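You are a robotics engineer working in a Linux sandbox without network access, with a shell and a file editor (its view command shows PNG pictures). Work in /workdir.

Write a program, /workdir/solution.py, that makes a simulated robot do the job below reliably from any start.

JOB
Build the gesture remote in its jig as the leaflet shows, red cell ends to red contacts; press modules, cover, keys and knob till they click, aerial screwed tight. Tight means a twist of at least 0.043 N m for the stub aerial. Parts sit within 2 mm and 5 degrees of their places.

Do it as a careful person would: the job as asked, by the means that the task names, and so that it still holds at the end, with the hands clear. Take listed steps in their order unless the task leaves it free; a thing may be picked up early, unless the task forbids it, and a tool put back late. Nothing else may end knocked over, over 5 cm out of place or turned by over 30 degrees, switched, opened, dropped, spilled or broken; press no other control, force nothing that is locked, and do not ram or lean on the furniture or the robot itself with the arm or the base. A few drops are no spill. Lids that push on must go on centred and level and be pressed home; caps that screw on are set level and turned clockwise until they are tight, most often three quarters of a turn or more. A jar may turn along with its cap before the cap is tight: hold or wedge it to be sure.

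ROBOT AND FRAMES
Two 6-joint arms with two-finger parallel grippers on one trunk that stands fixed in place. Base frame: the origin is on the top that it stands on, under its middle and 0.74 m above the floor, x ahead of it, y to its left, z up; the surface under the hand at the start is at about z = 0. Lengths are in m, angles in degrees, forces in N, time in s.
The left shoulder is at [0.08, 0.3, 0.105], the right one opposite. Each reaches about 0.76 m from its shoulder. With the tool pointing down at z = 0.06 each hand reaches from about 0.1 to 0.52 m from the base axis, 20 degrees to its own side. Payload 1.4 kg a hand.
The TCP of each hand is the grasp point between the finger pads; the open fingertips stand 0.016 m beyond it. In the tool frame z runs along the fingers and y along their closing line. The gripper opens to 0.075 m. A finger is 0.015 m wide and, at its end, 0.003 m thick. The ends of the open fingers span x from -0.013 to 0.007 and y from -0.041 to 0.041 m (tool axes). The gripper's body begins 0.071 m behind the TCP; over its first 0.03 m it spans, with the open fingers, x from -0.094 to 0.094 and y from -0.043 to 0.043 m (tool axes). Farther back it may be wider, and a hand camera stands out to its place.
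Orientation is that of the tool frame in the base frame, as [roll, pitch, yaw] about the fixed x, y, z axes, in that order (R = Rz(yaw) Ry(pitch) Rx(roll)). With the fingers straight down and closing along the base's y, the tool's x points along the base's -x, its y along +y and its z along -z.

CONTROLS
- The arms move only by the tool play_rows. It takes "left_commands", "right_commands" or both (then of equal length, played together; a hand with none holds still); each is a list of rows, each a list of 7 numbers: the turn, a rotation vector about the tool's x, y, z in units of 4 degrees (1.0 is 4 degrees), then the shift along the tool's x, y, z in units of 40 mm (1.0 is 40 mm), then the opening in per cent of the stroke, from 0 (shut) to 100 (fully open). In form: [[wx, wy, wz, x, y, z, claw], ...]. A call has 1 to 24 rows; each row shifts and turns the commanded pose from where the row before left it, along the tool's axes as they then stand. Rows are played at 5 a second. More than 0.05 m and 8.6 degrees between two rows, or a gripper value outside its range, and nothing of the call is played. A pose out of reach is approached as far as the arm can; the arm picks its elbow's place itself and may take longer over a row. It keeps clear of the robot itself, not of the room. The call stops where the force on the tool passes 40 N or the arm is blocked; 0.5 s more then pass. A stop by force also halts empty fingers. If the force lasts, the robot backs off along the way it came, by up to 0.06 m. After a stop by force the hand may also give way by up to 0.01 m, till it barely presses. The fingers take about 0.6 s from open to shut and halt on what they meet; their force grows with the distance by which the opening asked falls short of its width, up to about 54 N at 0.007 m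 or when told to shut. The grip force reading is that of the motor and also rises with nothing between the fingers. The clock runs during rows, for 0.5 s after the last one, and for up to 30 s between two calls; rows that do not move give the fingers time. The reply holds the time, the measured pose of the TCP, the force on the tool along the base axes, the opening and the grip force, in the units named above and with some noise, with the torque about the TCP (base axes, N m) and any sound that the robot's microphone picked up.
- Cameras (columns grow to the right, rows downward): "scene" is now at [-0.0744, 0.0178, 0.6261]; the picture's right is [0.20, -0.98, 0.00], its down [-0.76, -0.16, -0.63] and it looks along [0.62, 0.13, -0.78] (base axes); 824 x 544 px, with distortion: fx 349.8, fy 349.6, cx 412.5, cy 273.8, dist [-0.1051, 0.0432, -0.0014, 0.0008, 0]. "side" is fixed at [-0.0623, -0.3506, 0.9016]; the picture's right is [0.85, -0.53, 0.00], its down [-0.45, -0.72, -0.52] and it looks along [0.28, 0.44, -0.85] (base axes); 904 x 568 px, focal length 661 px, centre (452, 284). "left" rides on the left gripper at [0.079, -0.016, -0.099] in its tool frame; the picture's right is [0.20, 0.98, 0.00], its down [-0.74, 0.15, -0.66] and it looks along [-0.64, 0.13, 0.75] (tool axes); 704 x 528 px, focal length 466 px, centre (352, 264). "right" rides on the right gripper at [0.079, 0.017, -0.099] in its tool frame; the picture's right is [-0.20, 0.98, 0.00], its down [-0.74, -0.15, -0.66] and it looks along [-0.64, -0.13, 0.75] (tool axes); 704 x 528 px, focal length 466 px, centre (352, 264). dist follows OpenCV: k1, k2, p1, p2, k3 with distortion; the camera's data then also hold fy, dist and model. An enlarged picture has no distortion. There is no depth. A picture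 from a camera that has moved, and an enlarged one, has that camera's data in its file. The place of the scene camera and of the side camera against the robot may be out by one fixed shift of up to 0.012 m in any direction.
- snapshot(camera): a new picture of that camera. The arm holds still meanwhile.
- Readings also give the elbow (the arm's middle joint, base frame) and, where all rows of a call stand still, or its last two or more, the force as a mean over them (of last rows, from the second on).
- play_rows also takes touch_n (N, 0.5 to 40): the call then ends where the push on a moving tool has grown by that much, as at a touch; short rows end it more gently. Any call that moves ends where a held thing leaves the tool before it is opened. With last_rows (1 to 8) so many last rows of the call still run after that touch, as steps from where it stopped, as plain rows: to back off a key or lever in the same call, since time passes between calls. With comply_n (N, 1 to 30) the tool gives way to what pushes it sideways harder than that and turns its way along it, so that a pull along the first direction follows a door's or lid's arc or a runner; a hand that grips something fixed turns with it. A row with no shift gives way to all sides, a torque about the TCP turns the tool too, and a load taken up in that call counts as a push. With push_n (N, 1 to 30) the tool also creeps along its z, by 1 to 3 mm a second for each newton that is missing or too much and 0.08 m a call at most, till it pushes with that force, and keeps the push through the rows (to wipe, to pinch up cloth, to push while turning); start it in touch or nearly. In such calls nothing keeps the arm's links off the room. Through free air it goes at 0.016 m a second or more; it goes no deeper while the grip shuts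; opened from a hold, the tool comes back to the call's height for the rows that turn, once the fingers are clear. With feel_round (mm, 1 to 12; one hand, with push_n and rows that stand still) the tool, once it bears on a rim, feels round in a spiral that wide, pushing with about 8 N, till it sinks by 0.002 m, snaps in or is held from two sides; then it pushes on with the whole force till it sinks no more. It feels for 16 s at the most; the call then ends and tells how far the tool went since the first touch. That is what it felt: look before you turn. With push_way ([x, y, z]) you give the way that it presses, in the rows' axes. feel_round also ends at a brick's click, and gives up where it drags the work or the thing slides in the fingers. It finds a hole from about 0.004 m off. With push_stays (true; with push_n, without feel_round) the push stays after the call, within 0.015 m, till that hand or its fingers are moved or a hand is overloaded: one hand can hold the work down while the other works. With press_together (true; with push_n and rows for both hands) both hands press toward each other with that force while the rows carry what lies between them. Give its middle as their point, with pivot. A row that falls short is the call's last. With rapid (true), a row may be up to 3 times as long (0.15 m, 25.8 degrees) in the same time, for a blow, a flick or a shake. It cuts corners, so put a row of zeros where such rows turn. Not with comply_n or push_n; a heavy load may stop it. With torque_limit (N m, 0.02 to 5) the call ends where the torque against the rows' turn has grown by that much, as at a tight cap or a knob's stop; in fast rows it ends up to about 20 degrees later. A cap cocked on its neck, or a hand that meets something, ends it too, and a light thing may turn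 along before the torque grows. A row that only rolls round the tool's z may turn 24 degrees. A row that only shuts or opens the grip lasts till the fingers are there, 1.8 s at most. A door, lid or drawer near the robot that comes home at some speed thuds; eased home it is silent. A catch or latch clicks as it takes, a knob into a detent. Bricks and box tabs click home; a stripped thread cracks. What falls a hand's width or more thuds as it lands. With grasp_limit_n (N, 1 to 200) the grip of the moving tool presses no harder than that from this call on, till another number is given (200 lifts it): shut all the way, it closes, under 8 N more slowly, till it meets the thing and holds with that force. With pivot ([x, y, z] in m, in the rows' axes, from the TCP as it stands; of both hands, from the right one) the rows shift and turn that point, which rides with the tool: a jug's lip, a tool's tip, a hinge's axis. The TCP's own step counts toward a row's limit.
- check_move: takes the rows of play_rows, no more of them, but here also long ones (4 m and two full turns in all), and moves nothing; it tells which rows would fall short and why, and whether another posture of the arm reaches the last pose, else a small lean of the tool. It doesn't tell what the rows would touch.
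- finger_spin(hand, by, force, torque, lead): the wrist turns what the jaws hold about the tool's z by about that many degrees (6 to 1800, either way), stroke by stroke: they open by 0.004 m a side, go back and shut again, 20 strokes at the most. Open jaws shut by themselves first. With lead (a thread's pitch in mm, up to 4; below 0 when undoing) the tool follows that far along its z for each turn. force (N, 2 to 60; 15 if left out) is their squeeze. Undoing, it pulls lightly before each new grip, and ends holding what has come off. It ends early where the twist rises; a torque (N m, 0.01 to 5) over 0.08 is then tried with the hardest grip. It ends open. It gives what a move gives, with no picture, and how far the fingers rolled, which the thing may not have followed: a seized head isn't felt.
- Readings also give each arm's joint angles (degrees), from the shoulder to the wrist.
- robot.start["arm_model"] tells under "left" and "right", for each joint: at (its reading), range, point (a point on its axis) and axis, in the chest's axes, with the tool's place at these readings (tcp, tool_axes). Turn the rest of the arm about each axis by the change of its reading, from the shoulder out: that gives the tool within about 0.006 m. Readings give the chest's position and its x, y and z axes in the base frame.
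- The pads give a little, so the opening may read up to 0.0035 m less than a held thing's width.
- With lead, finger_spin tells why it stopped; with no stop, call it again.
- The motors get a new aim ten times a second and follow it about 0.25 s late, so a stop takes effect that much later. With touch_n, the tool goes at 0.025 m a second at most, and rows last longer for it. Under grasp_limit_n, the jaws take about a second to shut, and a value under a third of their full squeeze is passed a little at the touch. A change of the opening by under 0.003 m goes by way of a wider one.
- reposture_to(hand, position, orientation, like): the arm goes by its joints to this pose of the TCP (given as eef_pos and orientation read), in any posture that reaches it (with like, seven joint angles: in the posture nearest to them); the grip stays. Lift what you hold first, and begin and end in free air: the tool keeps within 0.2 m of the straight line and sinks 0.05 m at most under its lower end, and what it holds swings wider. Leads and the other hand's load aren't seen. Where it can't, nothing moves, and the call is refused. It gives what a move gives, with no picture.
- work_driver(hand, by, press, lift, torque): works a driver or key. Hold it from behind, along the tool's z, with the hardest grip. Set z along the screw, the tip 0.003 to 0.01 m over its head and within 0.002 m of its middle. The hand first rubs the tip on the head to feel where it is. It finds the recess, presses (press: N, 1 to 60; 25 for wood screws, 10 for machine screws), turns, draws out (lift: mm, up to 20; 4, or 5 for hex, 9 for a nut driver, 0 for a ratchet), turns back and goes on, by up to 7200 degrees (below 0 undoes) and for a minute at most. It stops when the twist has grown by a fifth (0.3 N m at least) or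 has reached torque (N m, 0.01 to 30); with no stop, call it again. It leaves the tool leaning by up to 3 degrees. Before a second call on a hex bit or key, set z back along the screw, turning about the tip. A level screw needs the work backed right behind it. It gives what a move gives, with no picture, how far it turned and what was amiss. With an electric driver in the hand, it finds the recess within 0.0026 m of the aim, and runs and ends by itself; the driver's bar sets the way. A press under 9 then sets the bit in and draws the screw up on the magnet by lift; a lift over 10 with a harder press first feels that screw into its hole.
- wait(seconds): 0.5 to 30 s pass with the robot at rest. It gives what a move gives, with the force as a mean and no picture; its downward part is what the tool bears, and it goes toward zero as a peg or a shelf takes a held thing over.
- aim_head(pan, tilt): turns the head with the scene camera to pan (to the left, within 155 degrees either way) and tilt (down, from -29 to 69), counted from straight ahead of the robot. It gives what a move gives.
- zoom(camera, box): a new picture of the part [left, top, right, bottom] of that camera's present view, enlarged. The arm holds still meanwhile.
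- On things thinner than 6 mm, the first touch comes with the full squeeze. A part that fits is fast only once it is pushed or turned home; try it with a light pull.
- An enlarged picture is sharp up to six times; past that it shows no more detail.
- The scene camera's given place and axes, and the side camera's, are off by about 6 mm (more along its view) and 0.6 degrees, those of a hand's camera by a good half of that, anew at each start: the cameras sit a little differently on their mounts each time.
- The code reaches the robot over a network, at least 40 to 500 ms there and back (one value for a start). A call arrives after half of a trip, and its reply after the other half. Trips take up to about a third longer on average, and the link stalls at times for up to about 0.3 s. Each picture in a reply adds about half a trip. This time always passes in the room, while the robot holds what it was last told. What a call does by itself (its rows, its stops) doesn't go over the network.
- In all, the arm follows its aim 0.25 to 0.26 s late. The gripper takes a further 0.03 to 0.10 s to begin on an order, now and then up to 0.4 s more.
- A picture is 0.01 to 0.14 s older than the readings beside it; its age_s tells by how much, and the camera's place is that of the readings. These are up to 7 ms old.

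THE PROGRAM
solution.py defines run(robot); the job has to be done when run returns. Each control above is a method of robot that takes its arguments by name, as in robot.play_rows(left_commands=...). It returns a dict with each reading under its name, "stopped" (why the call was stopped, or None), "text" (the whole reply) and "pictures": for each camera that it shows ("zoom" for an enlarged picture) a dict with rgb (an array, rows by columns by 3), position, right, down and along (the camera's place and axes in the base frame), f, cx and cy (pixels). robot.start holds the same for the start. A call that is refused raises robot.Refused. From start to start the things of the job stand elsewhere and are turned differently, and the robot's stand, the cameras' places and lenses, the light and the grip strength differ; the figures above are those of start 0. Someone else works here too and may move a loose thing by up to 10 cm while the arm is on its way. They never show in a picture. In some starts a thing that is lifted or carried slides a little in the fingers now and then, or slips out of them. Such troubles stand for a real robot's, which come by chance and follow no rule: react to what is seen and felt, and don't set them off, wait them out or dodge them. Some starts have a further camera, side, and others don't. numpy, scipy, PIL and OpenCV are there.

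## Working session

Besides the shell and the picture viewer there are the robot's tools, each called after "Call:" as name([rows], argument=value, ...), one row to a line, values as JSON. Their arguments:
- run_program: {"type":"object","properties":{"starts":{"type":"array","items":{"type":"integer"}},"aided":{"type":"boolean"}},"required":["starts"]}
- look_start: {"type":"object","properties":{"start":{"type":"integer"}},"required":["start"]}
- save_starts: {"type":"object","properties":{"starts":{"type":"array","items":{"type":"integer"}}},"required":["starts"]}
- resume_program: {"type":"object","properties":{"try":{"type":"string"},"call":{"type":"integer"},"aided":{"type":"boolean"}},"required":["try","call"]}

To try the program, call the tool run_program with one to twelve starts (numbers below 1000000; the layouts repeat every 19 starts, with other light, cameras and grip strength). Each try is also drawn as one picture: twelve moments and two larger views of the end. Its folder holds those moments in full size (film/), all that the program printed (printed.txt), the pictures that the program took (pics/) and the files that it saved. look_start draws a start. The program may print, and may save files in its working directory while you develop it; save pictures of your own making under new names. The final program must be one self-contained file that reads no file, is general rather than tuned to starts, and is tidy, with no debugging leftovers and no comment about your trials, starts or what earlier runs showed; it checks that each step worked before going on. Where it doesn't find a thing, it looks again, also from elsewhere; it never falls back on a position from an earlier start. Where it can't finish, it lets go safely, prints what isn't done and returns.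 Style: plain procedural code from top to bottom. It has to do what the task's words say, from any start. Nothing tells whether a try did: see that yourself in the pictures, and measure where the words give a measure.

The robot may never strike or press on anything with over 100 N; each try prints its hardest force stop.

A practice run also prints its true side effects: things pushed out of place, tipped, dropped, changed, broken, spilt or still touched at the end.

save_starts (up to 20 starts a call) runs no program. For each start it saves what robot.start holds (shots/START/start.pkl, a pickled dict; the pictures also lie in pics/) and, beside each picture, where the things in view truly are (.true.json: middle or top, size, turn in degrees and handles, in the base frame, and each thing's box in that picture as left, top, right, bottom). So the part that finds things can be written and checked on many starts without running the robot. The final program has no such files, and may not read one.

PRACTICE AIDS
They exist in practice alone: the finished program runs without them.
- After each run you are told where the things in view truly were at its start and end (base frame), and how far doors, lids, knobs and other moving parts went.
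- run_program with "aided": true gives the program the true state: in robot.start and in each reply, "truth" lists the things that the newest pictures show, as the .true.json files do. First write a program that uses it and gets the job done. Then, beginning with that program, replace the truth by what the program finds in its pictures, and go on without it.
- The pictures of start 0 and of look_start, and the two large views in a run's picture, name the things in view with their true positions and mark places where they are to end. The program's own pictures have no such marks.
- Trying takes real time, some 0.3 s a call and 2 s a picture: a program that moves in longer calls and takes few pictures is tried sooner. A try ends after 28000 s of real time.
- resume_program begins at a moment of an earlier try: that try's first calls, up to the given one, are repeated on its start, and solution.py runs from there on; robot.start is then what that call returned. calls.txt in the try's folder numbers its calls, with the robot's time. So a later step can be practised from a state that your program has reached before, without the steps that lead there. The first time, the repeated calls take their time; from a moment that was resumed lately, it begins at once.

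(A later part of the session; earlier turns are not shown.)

```bash
cd /workdir; cat src/00_head.py src/10_geometry.py src/15_things.py src/17_parts.py
```

```text
"""Builds the gesture remote in its jig: cells, board, modules, cover, keys, knob and aerial.

Things are found by fitting their shapes to the pictures. The arms are calibrated on the tray, and every
grip and every placing is aimed with the hand's own camera and checked afterwards.
"""
import cv2
import numpy as np
from scipy.ndimage import gaussian_filter
from scipy.spatial.transform import Rotation

cv2.setNumThreads(1)


# ---------------------------------------------------------------- poses, singly or in stacks

MM = 0.001
AHEAD, ASIDE, UP = np.eye(3)


def unit(v):
    return v / (np.linalg.norm(v, axis=-1, keepdims=True) + 1e-12)


def cross_matrix(v):
    return np.cross(np.eye(3), np.asarray(v, float)[..., None, :])


def rotation(vector):
    angle = np.linalg.norm(vector, axis=-1)[..., None, None]
    K = cross_matrix(unit(np.asarray(vector, float)))
    return np.eye(3) + np.sin(angle) * K + (1 - np.cos(angle)) * (K @ K)


def rotation_vector(R):
    return Rotation.from_matrix(R).as_rotvec()


def turn(axis, degrees):
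    return rotation(unit(np.asarray(axis, float)) * np.radians(degrees)[..., None])


def angle_between(a, b):
    cosine = np.sum(unit(np.asarray(a, float)) * unit(np.asarray(b, float)), -1)
    return np.degrees(np.arccos(np.clip(cosine, -1, 1)))


def turn_between(a, b):
    """The shortest turn that takes direction a to direction b."""
    axis = np.cross(a, b)
    if np.linalg.norm(axis) < 1e-9:
        axis = np.cross(a, ASIDE if abs(a[1]) < 0.9 else AHEAD)
    return turn(axis, angle_between(a, b))


def heading(direction):
    return np.degrees(np.arctan2(direction[..., 1], direction[..., 0]))


def pose(position=(0, 0, 0), R=np.eye(3)):
    position = np.asarray(position, float)
    T = np.zeros(np.broadcast_shapes(position.shape[:-1], R.shape[:-2]) + (4, 4))
    T[..., :3, :3], T[..., :3, 3], T[..., 3, 3] = R, position, 1
    return T


def inverse(T):
    R = np.swapaxes(T[..., :3, :3], -1, -2)
    return pose(-(R @ T[..., :3, 3:])[..., 0], R)


def carry(T, points):
    return np.asarray(points) @ np.swapaxes(T[..., :3, :3], -1, -2) + (T[..., None, :3, 3] if T.ndim > 2 else T[:3, 3])


def shifted(T, shift):
    return pose(T[..., :3, 3] + shift, T[..., :3, :3])


def nudged(T, step, about=None):
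    """T shifted by step[:3] and turned by step[3:] about a point, both in the outer frame's axes."""
    about = T[:3, 3] if about is None else about
    R = rotation(step[3:])
    return pose(about + R @ (T[:3, 3] - about) + step[:3], R @ T[:3, :3])


def difference(A, B):
    """The step that takes pose B to pose A."""
    return np.concatenate([A[..., :3, 3] - B[..., :3, 3],
                           rotation_vector(A[..., :3, :3] @ np.swapaxes(B[..., :3, :3], -1, -2))], -1)


def apart(A, B):
    """How far two poses lie apart, in mm and in degrees."""
    step = difference(A, B)
    return np.linalg.norm(step[..., :3], axis=-1) / MM, np.degrees(np.linalg.norm(step[..., 3:], axis=-1))


def spread(shift, angle):
    """The weights of a guess at a pose that may be off by so many mm and degrees, along and about x, y and z."""
    return np.diag(np.r_[np.ones(3) * shift * MM, np.radians(np.ones(3) * angle)] ** -2.0)


def weights_from(weights, offset):
    """Weights that hold at a point, as seen from a pose from which that point lies at the offset."""
    lever = np.eye(6)
    lever[:3, 3:] = -cross_matrix(offset)
    return lever.T @ weights @ lever


def loosened(weights, slack):
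    """The weights of a pose that is off by both of two errors."""
    return np.linalg.inv(np.linalg.inv(weights) + np.linalg.inv(slack))


# ---------------------------------------------------------------- shapes, built from convex solids given in mm

def box(colour, x, y, z0, z1, wide, deep):
    ring = np.array([[-1, -1], [1, -1], [1, 1], [-1, 1]]) * [wide / 2, deep / 2] + [x, y]
    return colour, np.c_[ring, [z0] * 4], np.c_[ring, [z1] * 4]


def cone(colour, x, y, z0, z1, across, across_top=None, sides=16):
    a = (np.arange(sides) + 0.5) * 2 * np.pi / sides
    ring = np.c_[np.cos(a), np.sin(a)] / (1 + np.cos(np.pi / sides))
    return (colour, np.c_[ring * across + [x, y], [z0] * sides],
            np.c_[ring * (across_top or across) + [x, y], [z1] * sides])


def walls(colour, x, y, z0, z1, wide, deep, thick):
    return ([box(colour, x, y + s * (deep - thick) / 2, z0, z1, wide, thick) for s in (-1, 1)]
            + [box(colour, x + s * (wide - thick) / 2, y, z0, z1, thick, deep - 2 * thick) for s in (-1, 1)])


def set_at(T, solids):
    return [(colour, carry(T, low * MM) / MM, carry(T, high * MM) / MM) for colour, low, high in solids]


def make_shape(solids):
    """Corners, face planes and edges of a list of solids."""
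    corners, planes, edges, faces, owner, first, rings = [], [], [], [], [], [], []
    for index, (_, low, high) in enumerate(solids):
        n, c0, f0 = len(low), len(corners), len(planes)
        points = np.vstack([low, high]) * MM
        i, j = np.arange(n), (np.arange(n) + 1) % n
        normals = np.vstack([np.cross(points[j] - points[i] + points[n + j] - points[n + i], points[n + i] - points[i]),
                             np.cross(points[1] - points[0], points[2] - points[1]),
                             np.cross(points[n + 1] - points[n], points[n + 2] - points[n + 1])])
        anchors = np.vstack([points[:n], points[0], points[n]])
        normals = unit(normals * 1e6)
        normals *= np.sign(np.sum(normals * (anchors - points.mean(0)), 1))[:, None]
        corners += list(points)
        planes += list(np.c_[normals, np.sum(normals * anchors, 1)])
        edges += list(c0 + np.r_[np.c_[i, j], np.c_[n + i, n + j], np.c_[j, n + j]])
        faces += list(f0 + np.r_[np.c_[i, [n] * n], np.c_[i, [n + 1] * n], np.c_[i, j]])
        owner += [index] * (n + 2)
        first.append(f0)
        rings.append(slice(c0, c0 + 2 * n))
    corners = np.array(corners)
    return {'corners': corners, 'planes': np.array(planes), 'edges': np.array(edges), 'faces': np.array(faces),
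            'owner': np.array(owner), 'first': np.array(first), 'rings': rings, 'colours': [s[0] for s in solids],
            'low': corners.min(0), 'high': corners.max(0), 'middle': (corners.min(0) + corners.max(0)) / 2,
            'radius': np.linalg.norm(corners - (corners.min(0) + corners.max(0)) / 2, axis=1).max()}


def cast_rays(shape, T, origin, directions):
    """Distance at which each ray first meets the shape (inf if never), and the face that it meets."""
    planes, first = shape['planes'].astype(np.float32), shape['first']
    slope = planes[:, :3] @ (directions @ T[:3, :3]).T.astype(np.float32)
    slope[np.abs(slope) < 1e-9] = 1e-9
    reach = (planes[:, 3] - planes[:, :3] @ carry(inverse(T), origin).astype(np.float32))[:, None] / slope
    entering = np.where(slope < 0, reach, -np.inf)
    leaving = np.where(slope > 0, reach, np.inf)
    distance, face = np.full(len(directions), np.inf), np.zeros(len(directions), int)
    for a, b in zip(first, np.r_[first[1:], len(planes)]):
        near = entering[a:b].max(0)
        hit = (near < leaving[a:b].min(0)) & (near > 0) & (near < distance)
        distance[hit] = near[hit]
        face[hit] = a + entering[a:b, hit].argmax(0)
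    return distance, face


# ---------------------------------------------------------------- the things of the job
# The remote's own frame has x to the right and y away, as in the leaflet, and begins under the tray's middle.

COLOURS = {
    'mat': (92, 121, 105), 'wood': (168, 141, 108), 'rim': (135, 100, 62), 'jig': (174, 149, 110),
    'tray': (190, 188, 185), 'board': (26, 88, 44), 'cover': (52, 53, 58), 'black': (27, 26, 27),
    'finger': (50, 49, 46), 'grey': (115, 122, 122), 'brass': (110, 100, 25), 'white': (232, 230, 228),
    'red': (160, 32, 26), 'orange': (200, 92, 16), 'yellow': (212, 170, 14), 'green': (46, 128, 60),
    'blue': (38, 76, 158), 'purple': (98, 55, 149), 'any': (np.nan,) * 3,
}
MATT = ('mat', 'wood', 'rim', 'jig')
MAT_TOP = 18 * MM
TABLE_ENDS = (-680, 612)
CELL_ROWS = {28: 1, 0: -1, -28: 1}
PINS = [(-68, 36), (68, -20)]
KEYS = {'blue': (-8, -4), 'purple': (22, -4), 'yellow': (52, -4), 'green': (-8, -33), 'red': (22, -33), 'white': (52, -33)}
KNOB, STUD, BUZZER = (-60, -20), (69, 34), (-33, -20)
TRAY_FLOOR, TRAY_RIM, BOARD_SEAT, COVER_SEAT, COVER_HEIGHT = 3.4, 17.5, 18.9, 13.6, 26

TABLE = [box('wood', 0, 0, -60, -18, 2400, 2400)]
MAT = [box('mat', 0, 15, -0.05, 0, 680, 320), box('rim', 0, 15, -18, -0.05, 680, 320)]
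PEGS = [box('jig', x, y + dy, 0, 4.5, 5.5, 3.5) for x in (-170, -130) for y in (-38, -74, -110) for dy in (-8.5, 8.5)]
RAILS = [box('any', -215, 90, 0, 10, 156, 92)]
LEAFLET = [box('any', 0, 288 + rise / 3, -18, rise + 20, 2400, 200) for rise in range(-18, 260, 20)]
WALL = [box('any', TABLE_ENDS[0] - 200, 0, -18, 1000, 400, 2400)]
TRAY = ([box('tray', 0, 0, 0, TRAY_FLOOR, 160.8, 96.8)] + walls('tray', 0, 0, 0, TRAY_RIM, 168, 104, 3.6)
        + walls('jig', 0, 0, 0, 8.8, 184.7, 120.8, 7.2))
TRAY_INSIDE = (
    [cone('tray', x, y, TRAY_FLOOR, BOARD_SEAT, 7, sides=12)
     for x, y in [(68, 36), (-68, -36), (40, 0), (-40, 0), (0, 42), (0, -42)]]
    + [cone('tray', x, y, z0, z1, across, sides=12)
       for x, y in PINS for z0, z1, across in [(TRAY_FLOOR, BOARD_SEAT, 10), (BOARD_SEAT, 25, 4.2)]]
    + [box('red' if end == red else 'black', 27 * end, y, TRAY_FLOOR, 14.7, 2.9, 16)
       for y, red in CELL_ROWS.items() for end in (-1, 1)]
    + [box('tray', x, y + dy, TRAY_FLOOR, 10.5, 6, 3.3) for y in CELL_ROWS for x in (-20, 20) for dy in (-8.85, 8.85)]
    + [box('red', 11 * red, y, TRAY_FLOOR, TRAY_FLOOR + 0.1, *size)
       for y, red in CELL_ROWS.items() for size in [(6.4, 1.2), (1.2, 6.4)]])
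STEMS = ([cone('grey', x, y, 21, 27, 4.4, sides=12) for x, y in KEYS.values()]
         + [cone('any', *KNOB, 21, 29, 5.8, sides=12), cone('brass', *STUD, 21, 29, 4.8, sides=12)])
BOARD = ([box('board', 0, 0, 0, 1.6, 152, 88)] + [cone('any', x, y, 1.6, 1.65, 5.1, sides=12) for x, y in PINS]
         + [solid for x, y in KEYS.values()
            for solid in (box('black', x, y, 1.6, 11, 12, 12), cone('grey', x, y, 11, 21, 8, sides=12))]
         + [box('any', *KNOB, 1.6, 9.6, 14, 14), cone('any', *KNOB, 9.6, 21, 8.2, sides=12),
            cone('any', *STUD, 1.6, 21, 8, sides=12), box('black', *BUZZER, 1.6, 7.4, 6, 6)]
         + [box('black', x, y, 1.6, 7.4, wide, 3.6) for x, y, wide in [(-45, 30, 12), (0, 28, 30), (43, 30, 16)]]
         + [box('black', -48, 4, 1.6, 3, 14, 9), box('black', -28, 6, 1.6, 3, 7, 5)] + STEMS)
COVER = ([box('cover', 0, 0, 0, COVER_HEIGHT, 168, 104)] + walls('cover', 0, 28, COVER_HEIGHT, 36, 60, 36, 3)
         + [cone('any', x, y, COVER_HEIGHT, COVER_HEIGHT + 0.05, 10) for x, y in list(KEYS.values()) + [KNOB, STUD]]
         + [box('any', 0, 28, COVER_HEIGHT, COVER_HEIGHT + 0.05, 46, 22)])
CELL = set_at(pose(R=turn(ASIDE, 90)), [cone(colour, 0, 0, *sizes, sides=24) for colour, *sizes in [
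    ('any', -24.9, -24.8, 10.6), ('black', -24.8, 9.7, 13.95), ('red', 9.7, 23, 13.95), ('any', 23, 23.1, 10.6), ('any', 23.1, 25.1, 5)]])
AERIAL = [cone('brass', 0, 0, 0, 9, 12.8, sides=24), cone('black', 0, 0, 9, 32, 13, sides=24),
          cone('black', 0, 0, 32, 78, 13, 9.1, sides=24), cone('black', 0, 0, 78, 81, 9.1, 6.3, sides=24)]
BUZZER_BODY = (walls('black', 0, 0, 0, 7, 12.7, 12.7, 2)
               + [cone('black', 0, 0, 7, 14.4, 16, sides=24), cone('grey', 0, 0, 14.4, 14.45, 3)])


def module_body(colour, plate, socket, body, top, chip_colour, chip):
    return (walls('black', 0, 0, 0, 7.2, *socket, 2) + [box(colour, 0, 0, 7.2, 8.4, *plate), box(colour, 0, 0, 8.4, top, *body),
                                                        box(chip_colour, 0, 0, top, top + chip[2], *chip[:2])])


def cap_body(colour, across, shoulder, top, across_top):
    return [cone('any', 0, 0, -0.05, 0, 7), cone(colour, 0, 0, 0, shoulder, across, sides=32),
            cone(colour, 0, 0, shoulder, top, across, across_top, sides=32)]


def finger_solids(opening):
    """Both fingers in the tool frame, from rings of z, least x, most x, inner y and outer y."""
    rings = [(15.5, -4, 7, 0, 2), (6, -12.8, 6.9, -0.1, 4.2), (-10, -27, 7.1, 0.5, 6.4), (-35, -48.8, 7.6, 2, 16),
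             (-57.5, -74, 8, 3, 25.3)]
    solids = []
    for side in (-1, 1):
        outlines = [np.array([[x, side * (opening / MM / 2 + y), z] for x, y in [(x1, y0), (x0, y0), (x0, y1), (x1, y1)]])
                    for z, x0, x1, y0, y1 in rings]
        solids += [('finger', upper, lower) for lower, upper in zip(outlines, outlines[1:])]
    return solids


PALM = [box('finger', -38, 0, -85, -57, 94, 130)]
FINGERTIP = 15.5 * MM


def grips_across(centre, closing, width, depths, slides=((0, 0, 0),), pitches=range(-180, 180, 10), cost=0.0, fitting=True):
    """Ways to grip a part, in its frame and in mm: the fingertips reach past the centre by one of the depths."""
    closing = unit(np.array(closing, float))
    down = -UP if abs(closing[2]) < 0.5 else AHEAD
    grips = []
    for y in (closing, -closing):
        for pitch in pitches:
            z = turn(y, pitch) @ down
            R = np.c_[np.cross(y, z), y, z]
            for depth in depths:
                for slide in slides:
                    grips.append((pose((np.add(centre, slide) + depth * z) * MM - FINGERTIP * z, R), width * MM,
                                  cost + 0.15 * (max(depths) - depth) + 0.04 * np.linalg.norm(slide), fitting))
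    return grips


def turns_about(axis, count):
    return pose(R=turn(axis, np.arange(count) * 360 / count))


def tipped(about, degrees):
    """Which way is up, in a part's frame, when it lies tipped about that axis of its own."""
    return [turn(about, d) @ UP for d in degrees]


def make_part(name, kind, solids, place, turns, grips, rests, entry, colour, leans=()):
    """A part: its place in the remote, the turns that leave it the same, its ways to lie, and its depth of entry in mm."""
    frames, widths, costs, fitting = [np.array(column) for column in zip(*grips)]
    return {'name': name, 'kind': kind, 'solids': solids, 'shape': make_shape(solids), 'place': place, 'turns': turns,
            'grips': frames, 'widths': widths, 'costs': costs, 'fitting': fitting, 'rests': np.array(rests),
            'lies': list(rests) + list(leans), 'entry': entry * MM, 'colour': colour, 'T': None, 'done': False, 'misses': 0}


def place_at(x, y, z, facing=0):
    return pose(np.array([x, y, z]) * MM, turn(UP, facing))


def make_cap(name, kind, colour, spot, across, shoulder, top, across_top, seat):
    grips = (grips_across((0, 0, top / 2), ASIDE, across, (2, 3.5, 5), [(0, 0, 0), (0, 0, 2)])
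             + grips_across((0, 0, top / 2), UP, top, (2, 5), pitches=[0], cost=1, fitting=False))
    return make_part(name, kind, cap_body(colour, across, shoulder, top, across_top), place_at(*spot, seat),
                     turns_about(UP, 24), grips, tipped(ASIDE, (0, 90, 180)), 8, colour)


def make_module(name, colour, spot, plate, leans, *body):
    grips = (grips_across((0, 0, 8), ASIDE, plate[1], (2.5, 4, 5.5), [(0, 0, 0), (-4, 0, 0), (4, 0, 0)])
             + grips_across((0, 0, 8), AHEAD, plate[0], (2.5, 4, 5.5), [(0, 0, 0), (0, -3, 0), (0, 3, 0)], cost=0.3)
             + grips_across((0, 0, 6.5), UP, 13, (2, 5), pitches=range(0, 360, 90), cost=2, fitting=False))
    rests = tipped(AHEAD, (0, 180) + leans[0]) + tipped(ASIDE, leans[1])
    return make_part(name, 'module', module_body(colour, plate, *body), place_at(*spot, BOARD_SEAT + 1.6),
                     turns_about(UP, 2), grips, rests, 6, colour, tipped(AHEAD, [19]))


def make_parts():
    """The parts in the leaflet's order."""
    some_pitch = range(-30, 31, 10)
    cell_grips = (grips_across((0, 0, 0), ASIDE, 14, (1.5, 3, 4.5), [(x, 0, 0) for x in (0, -4, 4, -8, 8, -11, 11)],
                               range(-90, 91, 10))
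                  + grips_across((0, 0, 0), AHEAD, 50, (2, 4.5), pitches=[0], cost=2, fitting=False))
    board_grips = (grips_across((-8, -18.5, 7.5), ASIDE, 41, [2.5], [(0, 0, 0), (30, 0, 0)], some_pitch)
                   + grips_across((7, -4, 7.5), AHEAD, 42, [2.5], [(0, 0, 0), (0, -29, 0)], some_pitch))
    cover_grips = (grips_across((0, 28, 31.5), ASIDE, 36, [2.5], [(0, 0, 0), (-18, 0, 0), (18, 0, 0)], some_pitch)
                   + grips_across((0, 22, 31.5), AHEAD, 60, [2.5], pitches=some_pitch, cost=0.3))
    buzzer_grips = ([grip for a in range(0, 90, 15) for grip in
                     grips_across((0, 0, 10), turn(UP, a) @ AHEAD, 16, (2, 3.5, 5), [(0, 0, 0), (0, 0, -1.5)])]
                    + grips_across((0, 0, 7), UP, 14.4, (2, 5), pitches=[0], cost=1, fitting=False))
    aerial_grips = (grips_across((0, 0, 24), ASIDE, 13, [8], pitches=[0])
                    + grips_across((0, 0, 28), ASIDE, 13, (2.5, 4), cost=0.5, fitting=False))
    return ([make_part('cell', 'cell', CELL, place_at(0, y, TRAY_FLOOR + 7, 90 - 90 * red), turns_about(AHEAD, 24), cell_grips,
                       tipped(ASIDE, (0, 90, -90)), 12, 'red', tipped(ASIDE, (-48, -24, 24, 48))) for y, red in CELL_ROWS.items()]
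            + [make_part('board', 'board', BOARD, place_at(0, 0, BOARD_SEAT), turns_about(UP, 1), board_grips, [UP], 7, 'board'),
               make_module('screen module', 'blue', (0, 28), (50, 28), ((39, 110), (46, 100)),
                           (36, 10), (48, 24), 13.6, 'black', (42.8, 19, 0.2)),
               make_module('tilt module', 'purple', (-45, 30), (22, 18), ((64, 90), (73, 90)),
                           (17.6, 11), (22, 18), 11.7, 'black', (7.5, 7, 1.2)),
               make_module('radio module', 'red', (43, 30), (26, 18), ((61, 102), (78, 102)),
                           (23, 10), (24, 16), 13.1, 'any', (15.8, 10.6, 0.4)),
               make_part('buzzer', 'module', BUZZER_BODY, place_at(*BUZZER, BOARD_SEAT + 1.6), turns_about(UP, 4), buzzer_grips,
                         tipped(ASIDE, (0, 80, 180)), 6, 'black'),
               make_part('cover', 'cover', COVER, place_at(0, 0, COVER_SEAT), turns_about(UP, 1), cover_grips, [UP], 4, 'black',
                         tipped(AHEAD, (-13, 13)) + tipped(ASIDE, (-11, 11)))]
            + [make_cap(colour + ' key', 'key', colour, spot, 16, 11, 12.3, 13.7, 40) for colour, spot in KEYS.items()]
            + [make_cap('knob', 'knob', 'orange', KNOB, 24, 14.7, 16.2, 21, 40),
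               make_part('aerial', 'aerial', AERIAL, place_at(*STUD, 40), turns_about(UP, 24), aerial_grips,
                         tipped(ASIDE, (0, 91)), 8, 'black')])
```

```bash
cd /workdir; cat src/20_arm.py src/25_colours.py src/30_edges.py
```

```text
# ---------------------------------------------------------------- the arms and their errors
# Joint angles here: swing, shoulder, elbow, wrist, sideways tilt and roll, counted alike for both arms.

JOINT_RANGES = np.radians([[-135, 135], [-85, 115], [18, 172], [-88, 88], [-85, 85], [-118, 118]])
# The errors of an arm: joint offsets, shift and turn of its foot, shift and turn of its tool, sag of two joints.
ERROR_SIZES = np.r_[np.radians([2.5] * 6), [12 * MM, 12 * MM, 4 * MM], np.radians([0.6] * 3), [1.2 * MM] * 3, np.radians([0.3] * 3),
                    np.radians([2, 0.5])]


def reading(reply, side):
    return pose(reply[side + '_eef_pos'], Rotation.from_euler('xyz', reply[side + '_orientation'], degrees=True).as_matrix())


def camera_pose(picture):
    return pose(picture['position'], Rotation.from_matrix(np.c_[picture['right'], picture['down'], picture['along']]).as_matrix())


def make_arm(start, side):
    model = start['arm_model'][side]
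    foot, shoulder, _, elbow, wrist, tilt, roll = np.array(model['point']) + start['chest position']
    roll_axis = unit(np.array(model['axis'][6]))
    centre = roll + roll_axis * ((tilt - roll) @ roll_axis)
    return {'side': side, 'outward': np.sign(foot[1]), 'foot': foot * [1, 1, 0],
            'shoulder': (np.linalg.norm((shoulder - foot)[:2]), shoulder[2]),
            'links': np.linalg.norm([elbow - shoulder, wrist - elbow, centre - wrist], axis=1),
            'bend': np.radians(angle_between(elbow - shoulder, wrist - elbow) - model['at'][3]),
            'tcp': np.array(model['tool_axes']) @ (np.array(model['tcp']) + start['chest position'] - centre),
            'camera': inverse(reading(start, side)) @ camera_pose(start['pictures'][side]), 'mount': np.eye(4),
            'errors': np.zeros(len(ERROR_SIZES)), 'sightings': [], 'fix': np.eye(4), 'parked': None,
            'read': reading(start, side), 'opening': start[side + '_grip_width'], 'claw': 100.0, 'held': None}


def arm_points(arm, q):
    """Shoulder, elbow, wrist and wrist centre."""
    slants = np.cumsum(q[..., 1:4], -1) + [0, arm['bend'], 0]
    steps = np.stack([np.sin(slants), np.cos(slants)], -1) * arm['links'][:, None]
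    out, up = np.moveaxis(np.cumsum(np.insert(steps, 0, arm['shoulder'], -2), -2), -1, 0)
    return np.stack([out * np.cos(q[..., :1]), out * np.sin(q[..., :1]), up], -1) + arm['foot']


def forward(arm, q):
    degrees = np.degrees(q)
    R = (turn(UP, degrees[..., 0]) @ turn(ASIDE, degrees[..., 1:4].sum(-1)) @ turn(AHEAD, degrees[..., 4])
         @ turn(UP, degrees[..., 5]))
    return pose(arm_points(arm, q)[..., 3, :] + R @ arm['tcp'], R)


def joints_for(arm, T):
    """The joint angles for a tool pose; NaN where it is too far."""
    centre = T[..., :3, 3] - T[..., :3, :3] @ arm['tcp'] - arm['foot']
    swing = np.arctan2(centre[..., 1], centre[..., 0])
    cos, sin = np.cos(swing)[..., None], np.sin(swing)[..., None]
    out_row, side_row = cos * T[..., 0, :3] + sin * T[..., 1, :3], cos * T[..., 1, :3] - sin * T[..., 0, :3]
    slant = np.arctan2(out_row[..., 2], T[..., 2, 2]) % (2 * np.pi)
    upper, fore, last = arm['links']
    out = np.hypot(centre[..., 0], centre[..., 1]) - arm['shoulder'][0] - last * np.sin(slant)
    up = centre[..., 2] - arm['shoulder'][1] - last * np.cos(slant)
    with np.errstate(invalid='ignore'):
        crook = np.arccos((out ** 2 + up ** 2 - upper ** 2 - fore ** 2) / (2 * upper * fore))
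    shoulder = np.arctan2(out, up) - np.arctan2(fore * np.sin(crook), upper + fore * np.cos(crook))
    elbow = crook - arm['bend']
    return np.stack([swing, shoulder, elbow, slant - shoulder - elbow, -np.arcsin(np.clip(side_row[..., 2], -1, 1)),
                     np.arctan2(side_row[..., 0], side_row[..., 1])], -1)


def error_parts(arm, errors, q):
    """The joints' errors at these angles, and the errors of foot and tool as poses."""
    offsets = np.broadcast_to(errors[:6], q.shape).copy()
    offsets[..., 1] += errors[18] * (0.5 * np.sin(q[..., 1]) - 0.2)
    offsets[..., 3] += errors[19] * np.sin(q[..., 1:4].sum(-1))
    return offsets, nudged(np.eye(4), errors[6:12], arm['foot']), nudged(np.eye(4), errors[12:18])


def true_pose(arm, q, errors=None):
    offsets, foot, tool = error_parts(arm, arm['errors'] if errors is None else errors, q)
    return foot @ forward(arm, q + offsets) @ tool


def joints_to_reach(arm, T):
    """The joint angles to ask for, so that the tool truly gets to T."""
    _, foot, tool = error_parts(arm, arm['errors'], np.zeros(6))
    q = joints_for(arm, inverse(foot) @ T @ inverse(tool))
    return q - error_parts(arm, arm['errors'], q - arm['errors'][:6])[0]


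def joint_room(q):
    """Degrees left to the nearest end of a joint's range."""
    return np.nan_to_num(np.degrees(np.minimum(q - JOINT_RANGES[:, 0], JOINT_RANGES[:, 1] - q).min(-1)), nan=-99.0)


def hand_pose(arm):
    """Where the tool truly is: by the arm's calibration, and by what its camera last saw here."""
    return arm['fix'] @ true_pose(arm, joints_for(arm, arm['read']))


def calibrate(arm):
    """Fit the arm's errors to its sightings: the joint angles, the camera's true pose and the weights of that."""
    q, cameras, weights = [np.array(column) for column in zip(*arm['sightings'])]
    seen = cameras @ inverse(arm['mount'] @ arm['camera'])
    roots = np.swapaxes(np.linalg.cholesky(weights), 1, 2)

    def misfit(errors):
        return (roots @ difference(true_pose(arm, q, errors), seen)[..., None])[..., 0]

    for _ in range(4):
        now = misfit(arm['errors'])
        slopes = np.stack([(misfit(arm['errors'] + step) - now) * 1e3 for step in np.diag(ERROR_SIZES) / 1e3], -1)
        trust = 1 / np.sqrt(1 + np.sum(now ** 2, 1, keepdims=True) / 30)
        slopes, now = (slopes * trust[..., None]).reshape(-1, len(ERROR_SIZES)), (now * trust).ravel()
        arm['errors'] = arm['errors'] - ERROR_SIZES * np.linalg.solve(
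            slopes.T @ slopes + np.eye(len(ERROR_SIZES)), slopes.T @ now + arm['errors'] / ERROR_SIZES)


def tool_pose(position, facing, pitch=0.0, lean=0.0):
    """The tool with its camera facing that heading, and the fingers pitched that way and leant sideways."""
    return pose(position, turn(UP, facing) @ turn(ASIDE, 180 - np.asarray(pitch, float)) @ turn(AHEAD, lean))


# ---------------------------------------------------------------- colours in light and shade

PALETTE = list(COLOURS)
PALETTE_RGB = np.array(list(COLOURS.values()), np.float32)
PART_COLOURS = ('red', 'orange', 'yellow', 'green', 'blue', 'purple', 'white', 'black', 'board', 'brass')
LOOKS_LIKE = {'cover': 'black', 'finger': 'black', 'tray': 'white', 'jig': 'wood', 'rim': 'wood', 'grey': 'any'}
DARKNESS, TINT_STEP, TINT_COUNT = 14.0, 0.065, 50
SHADE = np.array([0.09, 0.06, 0.02])


def lighting(direct, depth=1.0):
    """How bright red, green and blue look with that share of the direct light; what is left in shade is brownish."""
    return (direct + (1 - direct) * SHADE[0] * (SHADE / SHADE[0]) ** depth) ** (1 / 2.2)


def tint_index(rgb):
    steps = np.clip(np.log(np.maximum(rgb, 0) / DARKNESS + 1) / TINT_STEP + 0.5, 0, TINT_COUNT - 1).astype(int)
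    return steps @ [TINT_COUNT ** 2, TINT_COUNT, 1]


def tint_tables(count=60000):
    """For each colour and each tint in a picture: how often the colour shows as that tint, and how well the two suit."""
    chance = np.random.default_rng(0)
    direct = np.where(chance.random((count, 1)) < 0.45, 1.0, chance.random((count, 1)) ** 3)
    dimming = chance.normal(0, 0.15, (count, 1)) - chance.exponential(0.18, (count, 1)) * (1 - direct)
    light = lighting(direct, chance.uniform(0.3, 1.9, (count, 1))) * np.exp(dimming)
    sheen = chance.exponential(1, (count, 1)) ** 1.5
    cast, grain = np.exp(chance.normal(0, 0.025, (count, 3))), chance.normal(0, 1.2, (count, 3))
    often, suits = [], []
    for name, colour in zip(PALETTE[:-1], PALETTE_RGB):
        gloss = 7 if name in MATT else 32
        seen = np.minimum((colour ** 2.2 + sheen * gloss ** 2.2) ** (1 / 2.2) * light, 300) * cast + grain
        counts = np.bincount(tint_index(seen), minlength=TINT_COUNT ** 3).reshape([TINT_COUNT] * 3).astype(np.float32) / count
        often.append(gaussian_filter(counts, 0.6).ravel() + 0.05 * gaussian_filter(counts, 2.0).ravel())
        suits.append(1 - 1 / (1 + gaussian_filter(counts, 1.4).ravel() / 1e-5))
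    return np.array(often + [0 * often[0] + 2e-6]), np.array(suits + [0 * suits[0] + 0.9])


TINT_ODDS, TINT_SUITS = tint_tables()


def colour_shares(image, favoured=()):
    """For each pixel, how likely it is to show the ground and each of the parts' colours."""
    index = tint_index(image)
    odds = {name: TINT_ODDS[PALETTE.index(name)][index] * (5 if name in ('mat', 'wood', *favoured) else 1)
            for name in ('mat', 'wood') + PART_COLOURS}
    total = sum(odds.values()) + 2e-7
    return {name: value / total for name, value in odds.items()}


# ---------------------------------------------------------------- pictures, and fitting shapes to their edges

def make_view(picture, gain=(1.0, 1.0, 1.0)):
    """A picture with its camera's pose, free of distortion and colour cast."""
    rgb, f, cx, cy = picture['rgb'], picture['f'], picture['cx'] - 0.5, picture['cy'] - 0.5
    if picture.get('dist') is not None:
        lens = np.array([[f, 0, cx], [0, picture.get('fy', f), cy], [0, 0, 1]])
        rgb = cv2.undistort(rgb, lens, np.array(picture['dist'], float), None, np.array([[f, 0, cx], [0, f, cy], [0, 0, 1]]))
    return {'T': camera_pose(picture), 'f': f, 'centre': np.array([cx, cy]), 'raw': rgb, 'in front': [], 'blurred': {},
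            'gain': np.array(gain, np.float32), 'size': np.array(rgb.shape[1::-1])}


def smooth_image(view, blur=0.7):
    blur = round(blur, 1)
    if blur not in view['blurred']:
        view['blurred'][blur] = cv2.GaussianBlur(view['raw'].astype(np.float32), (0, 0), blur)
    return view['blurred'][blur] * view['gain']


def project(view, points):
    local = carry(inverse(view['T']), points)
    return local[..., :2] / np.maximum(local[..., 2:], 1e-3) * view['f'] + view['centre']


def rays(view, pixels):
    flat = (np.asarray(pixels, float) - view['centre']) / view['f']
    return unit(np.concatenate([flat, np.ones_like(flat[..., :1])], -1)) @ view['T'][:3, :3].T


def at_height(view, pixel, z):
    way, origin = rays(view, pixel), view['T'][:3, 3]
    return origin + way * ((z - origin[2]) / way[..., 2:])


def in_picture(view, pixels, margin=0):
    return np.all((pixels >= margin) & (pixels <= view['size'] - 1 - margin), -1)


def sample(image, pixels):
    flat = pixels.reshape(len(pixels), -1, 2).astype(np.float32)
    values = cv2.remap(image, flat, None, cv2.INTER_LINEAR, borderMode=cv2.BORDER_REPLICATE)
    return values.reshape(pixels.shape[:-1] + image.shape[2:])


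def look_along(view, things, pixels):
    """What the things, given as (shape, pose), should show at the pixels: distance, thing, solid, normal, colour."""
    origin, ways = view['T'][:3, 3], rays(view, pixels)
    distance, which, solid = np.full(len(ways), np.inf), np.full(len(ways), -1), np.full(len(ways), -1)
    normal, colour = np.zeros((len(ways), 3)), np.full(len(ways), PALETTE.index('any'))
    for index, (shape, T) in enumerate(things):
        middle = carry(T, shape['middle']) - origin
        near = np.flatnonzero(middle @ middle - (ways @ middle) ** 2 < shape['radius'] ** 2)
        if len(near):
            found, face = cast_rays(shape, T, origin, ways[near])
            nearer = found < distance[near]
            hit, face = near[nearer], face[nearer]
            distance[hit], which[hit], solid[hit] = found[nearer], index, shape['owner'][face]
            normal[hit] = shape['planes'][face, :3] @ T[:3, :3].T
            colour[hit] = np.array([PALETTE.index(name) for name in shape['colours']])[solid[hit]]
    return distance, which, solid, normal, colour


def visible_edges(view, shape, T, others=(), count=500):
    """Points on the edges of a shape that the view should show, with the colours to expect on both sides."""
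    front = shape['planes'][:, :3] @ carry(inverse(T), view['T'][:3, 3]) > shape['planes'][:, 3]
    a, b = shape['faces'].T
    sharp = np.sum(shape['planes'][a, :3] * shape['planes'][b, :3], 1) < 0.8
    drawn = (front[a] != front[b]) | (front[a] & front[b] & sharp)
    corners = carry(T, shape['corners'])
    ahead = (corners - view['T'][:3, 3]) @ view['T'][:3, 2] > 0.02
    drawn &= ahead[shape['edges']].all(1)
    edges, owner, outline = shape['edges'][drawn], shape['owner'][a[drawn]], (front[a] != front[b])[drawn]
    if not len(edges):
        return None
    pixels = project(view, corners)
    spans = pixels[edges[:, 1]] - pixels[edges[:, 0]]
    lengths = np.linalg.norm(spans, axis=1) + 1e-9
    ends = np.cumsum(lengths)
    stations = np.arange(1.0, ends[-1], max(2.5, ends[-1] / 20000))
    on = np.searchsorted(ends, stations)
    share = (1 - (ends[on] - stations) / lengths[on])[:, None]
    points = corners[edges[on, 0]] * (1 - share) + corners[edges[on, 1]] * share
    at = project(view, points)
    keep = np.flatnonzero(in_picture(view, at, 4))
    if len(keep) < 4:
        return None
    keep = keep[np.linspace(0, len(keep) - 1, min(len(keep), 2 * count)).astype(int)]
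    on, points, at = on[keep], points[keep], at[keep]
    across = unit(spans[on][:, ::-1] * [1, -1])
    seen = look_along(view, [(shape, T)] + list(others), np.r_[at - 0.6 * across, at + 0.6 * across])
    distance, which, solid, normal, names = [np.stack(np.split(x, 2)) for x in seen]
    colour = PALETTE_RGB[names] * lighting(0.25 * (1 + normal[..., 2:]) ** 2)
    depth = np.linalg.norm(points - view['T'][:3, 3], axis=1)
    slack = 0.0004 + 3 * depth / view['f']
    own = (which == 0) & ((np.abs(distance - depth) < slack) | ((solid == owner[on]) & outline[on]))
    shown = own.any(0) & (own | (distance > depth - 2 * slack)).all(0)
    tints = np.log(colour + DARKNESS)
    step = tints[1] - tints[0]
    plain = ~(np.linalg.norm(step, axis=1) > 0.35) | (names[0] == names[1])
    distinct = (~plain | (np.sum(normal[0] * normal[1], 1) < 0.8) | (np.isnan(colour[0, :, 0]) != np.isnan(colour[1, :, 0]))
                | ~(np.abs(distance[0] - np.minimum(distance[1], 9)) < 6 * slack))
    keep = shown & distinct
    if keep.sum() < 4:
        return None
    return {'points': carry(inverse(T), points[keep]), 'across': across[keep], 'plain': plain[keep],
            'before': colour[0, keep], 'after': colour[1, keep], 'names': names[:, keep]}


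def edge_evidence(image, edges, pixels, reach):
    """For offsets across each edge: how steeply the picture changes there, and how well its two sides suit the edge."""
    across = edges['across'][:, None]
    offsets = np.arange(-reach - 3, reach + 4)[None, :, None]
    line = pixels[:, None] + offsets * across
    along = across[..., ::-1] * [1, -1]
    profile = (sample(image, line - along) + sample(image, line) + sample(image, line + along)) / 3
    change = profile[:, 4:-2] - profile[:, 2:-4]
    plain = edges['plain'][:, None]
    expected = unit(np.nan_to_num(edges['after'] - edges['before']))[:, None]
    steep = np.where(plain, np.linalg.norm(change, axis=2), np.sum(change * expected, 2))
    tints = np.log(profile + DARKNESS)
    strength = np.linalg.norm(tints[:, 4:-2] - tints[:, 2:-4], axis=2)
    index = tint_index(profile)
    suit = TINT_SUITS[edges['names'][0][:, None], index[:, 1:-5]] * TINT_SUITS[edges['names'][1][:, None], index[:, 5:-1]]
    quality = strength ** 2 / (strength ** 2 + 0.1 ** 2) * (steep > 0) * (0.1 + 0.9 * suit) * np.where(plain, 0.6, 1.0)
    return steep, quality


def edge_peaks(image, edges, pixels, reach):
    """The three likeliest offsets of each edge in the picture, in pixels, and their qualities."""
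    steep, quality = edge_evidence(image, edges, pixels, reach + 1)
    left, mid, right = steep[:, :-2], steep[:, 1:-1], steep[:, 2:]
    peak = (mid > left) & (mid >= right)
    offset = np.arange(-reach, reach + 1) + np.clip(0.5 * (left - right) / np.minimum(left - 2 * mid + right, -1e-6), -0.5, 0.5)
    quality = quality[:, 1:-1] * peak * np.sqrt(np.clip(mid / (mid.max(1, keepdims=True) + 1e-6), 0, 1))
    best = np.argsort(-quality, axis=1)[:, :3]
    return np.take_along_axis(offset, best, 1), np.take_along_axis(quality, best, 1)


def pixel_slopes(view, points, about):
    """How the pixels of the points move when these shift, and turn about a point."""
    local = carry(inverse(view['T']), points)
    slopes = np.zeros((len(points), 2, 3))
    slopes[:, 0, 0] = slopes[:, 1, 1] = 1
    slopes[:, :, 2] = -local[:, :2] / local[:, 2:]
    slopes = slopes * (view['f'] / local[:, 2])[:, None, None] @ view['T'][:3, :3].T
    return np.concatenate([slopes, np.cross((points - about)[:, None], slopes)], 2)


def coarse_align(view, shape, T, others, reach, twists=(0.0,)):
    """The pose of the shape, swung round the camera and about the upright, whose edges best meet the picture's."""
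    edges = visible_edges(view, shape, T, list(others) + view['in front'], 300)
    if edges is None:
        return T
    stride = max(1, int(round(reach / 14)))
    tints = np.log(smooth_image(view, 0.5 + 0.6 * stride) + DARKNESS)
    expected = unit(np.nan_to_num(np.log((edges['after'] + DARKNESS) / (edges['before'] + DARKNESS))))[:, None]
    steps = np.arange(-reach, reach + 1, stride)
    shifts = np.stack(np.meshgrid(steps, steps), -1).reshape(-1, 2)
    best = (-np.inf, T)
    for twist in twists:
        trial = nudged(T, np.r_[0, 0, 0, UP * np.radians(twist)], carry(T, shape['middle']))
        pixels = project(view, carry(trial, edges['points']))
        spots, across = pixels[:, None] + shifts, edges['across'][:, None] * stride
        change = sample(tints, spots + across) - sample(tints, spots - across)
        gain = np.where(edges['plain'][:, None], 0.3 * np.linalg.norm(change, axis=2), np.sum(change * expected, 2))
        score = np.tanh(gain / 0.3).sum(0)
        if score.max() > best[0]:
            middle = pixels.mean(0)
            swing = turn_between(rays(view, middle), rays(view, middle + shifts[score.argmax()]))
            best = (score.max(), nudged(trial, np.r_[0, 0, 0, rotation_vector(swing)], view['T'][:3, 3]))
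    return best[1]


def fit_edges(views, shape, T, others=(), guess=None, weights=None, reaches=(10, 5, 3), count=400):
    """Move a shape till its edges lie on those in the views.

    Gives the pose, the share of the expected edges that were met, and the weights of the result.
    """
    guess = T if guess is None else guess
    weights = spread(30, 30) if weights is None else weights
    images = [smooth_image(view) for view in views]
    share, total = 0.0, weights
    for reach in reaches:
        found = []
        for view, image in zip(views, images):
            edges = visible_edges(view, shape, T, list(others) + view['in front'], count)
            if edges is not None:
                pixels = project(view, carry(T, edges['points']))
                found.append((view, edges, pixels) + edge_peaks(image, edges, pixels, reach))
        if not found:
            return T, 0.0, weights
        for width in np.linspace(0.7, 0.35, 4) * reach:
            total, pull, met, wanted = weights.copy(), weights @ difference(guess, T), 0.0, 0.0
            for view, edges, pixels, offsets, qualities in found:
                points = carry(T, edges['points'])
                gaps = offsets - np.sum((project(view, points) - pixels) * edges['across'], 1)[:, None]
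                votes = qualities * np.exp(-0.5 * (gaps / width) ** 2)
                pick = votes.argmax(1)[:, None]
                gap, vote = np.take_along_axis(gaps, pick, 1)[:, 0], np.take_along_axis(votes, pick, 1)[:, 0]
                slopes = np.einsum('ni,nij->nj', edges['across'], pixel_slopes(view, points, T[:3, 3]))
                trust = vote * min(1.0, 60 / len(vote)) / max(0.8, 0.5 * width) ** 2
                total += slopes.T @ (slopes * trust[:, None])
                pull += slopes.T @ (gap * trust)
                met += vote.sum()
                wanted += np.where(edges['plain'], 0.6, 1.0).sum()
            T = nudged(T, np.linalg.solve(total, pull))
            share = met / wanted
    return T, share, total
```

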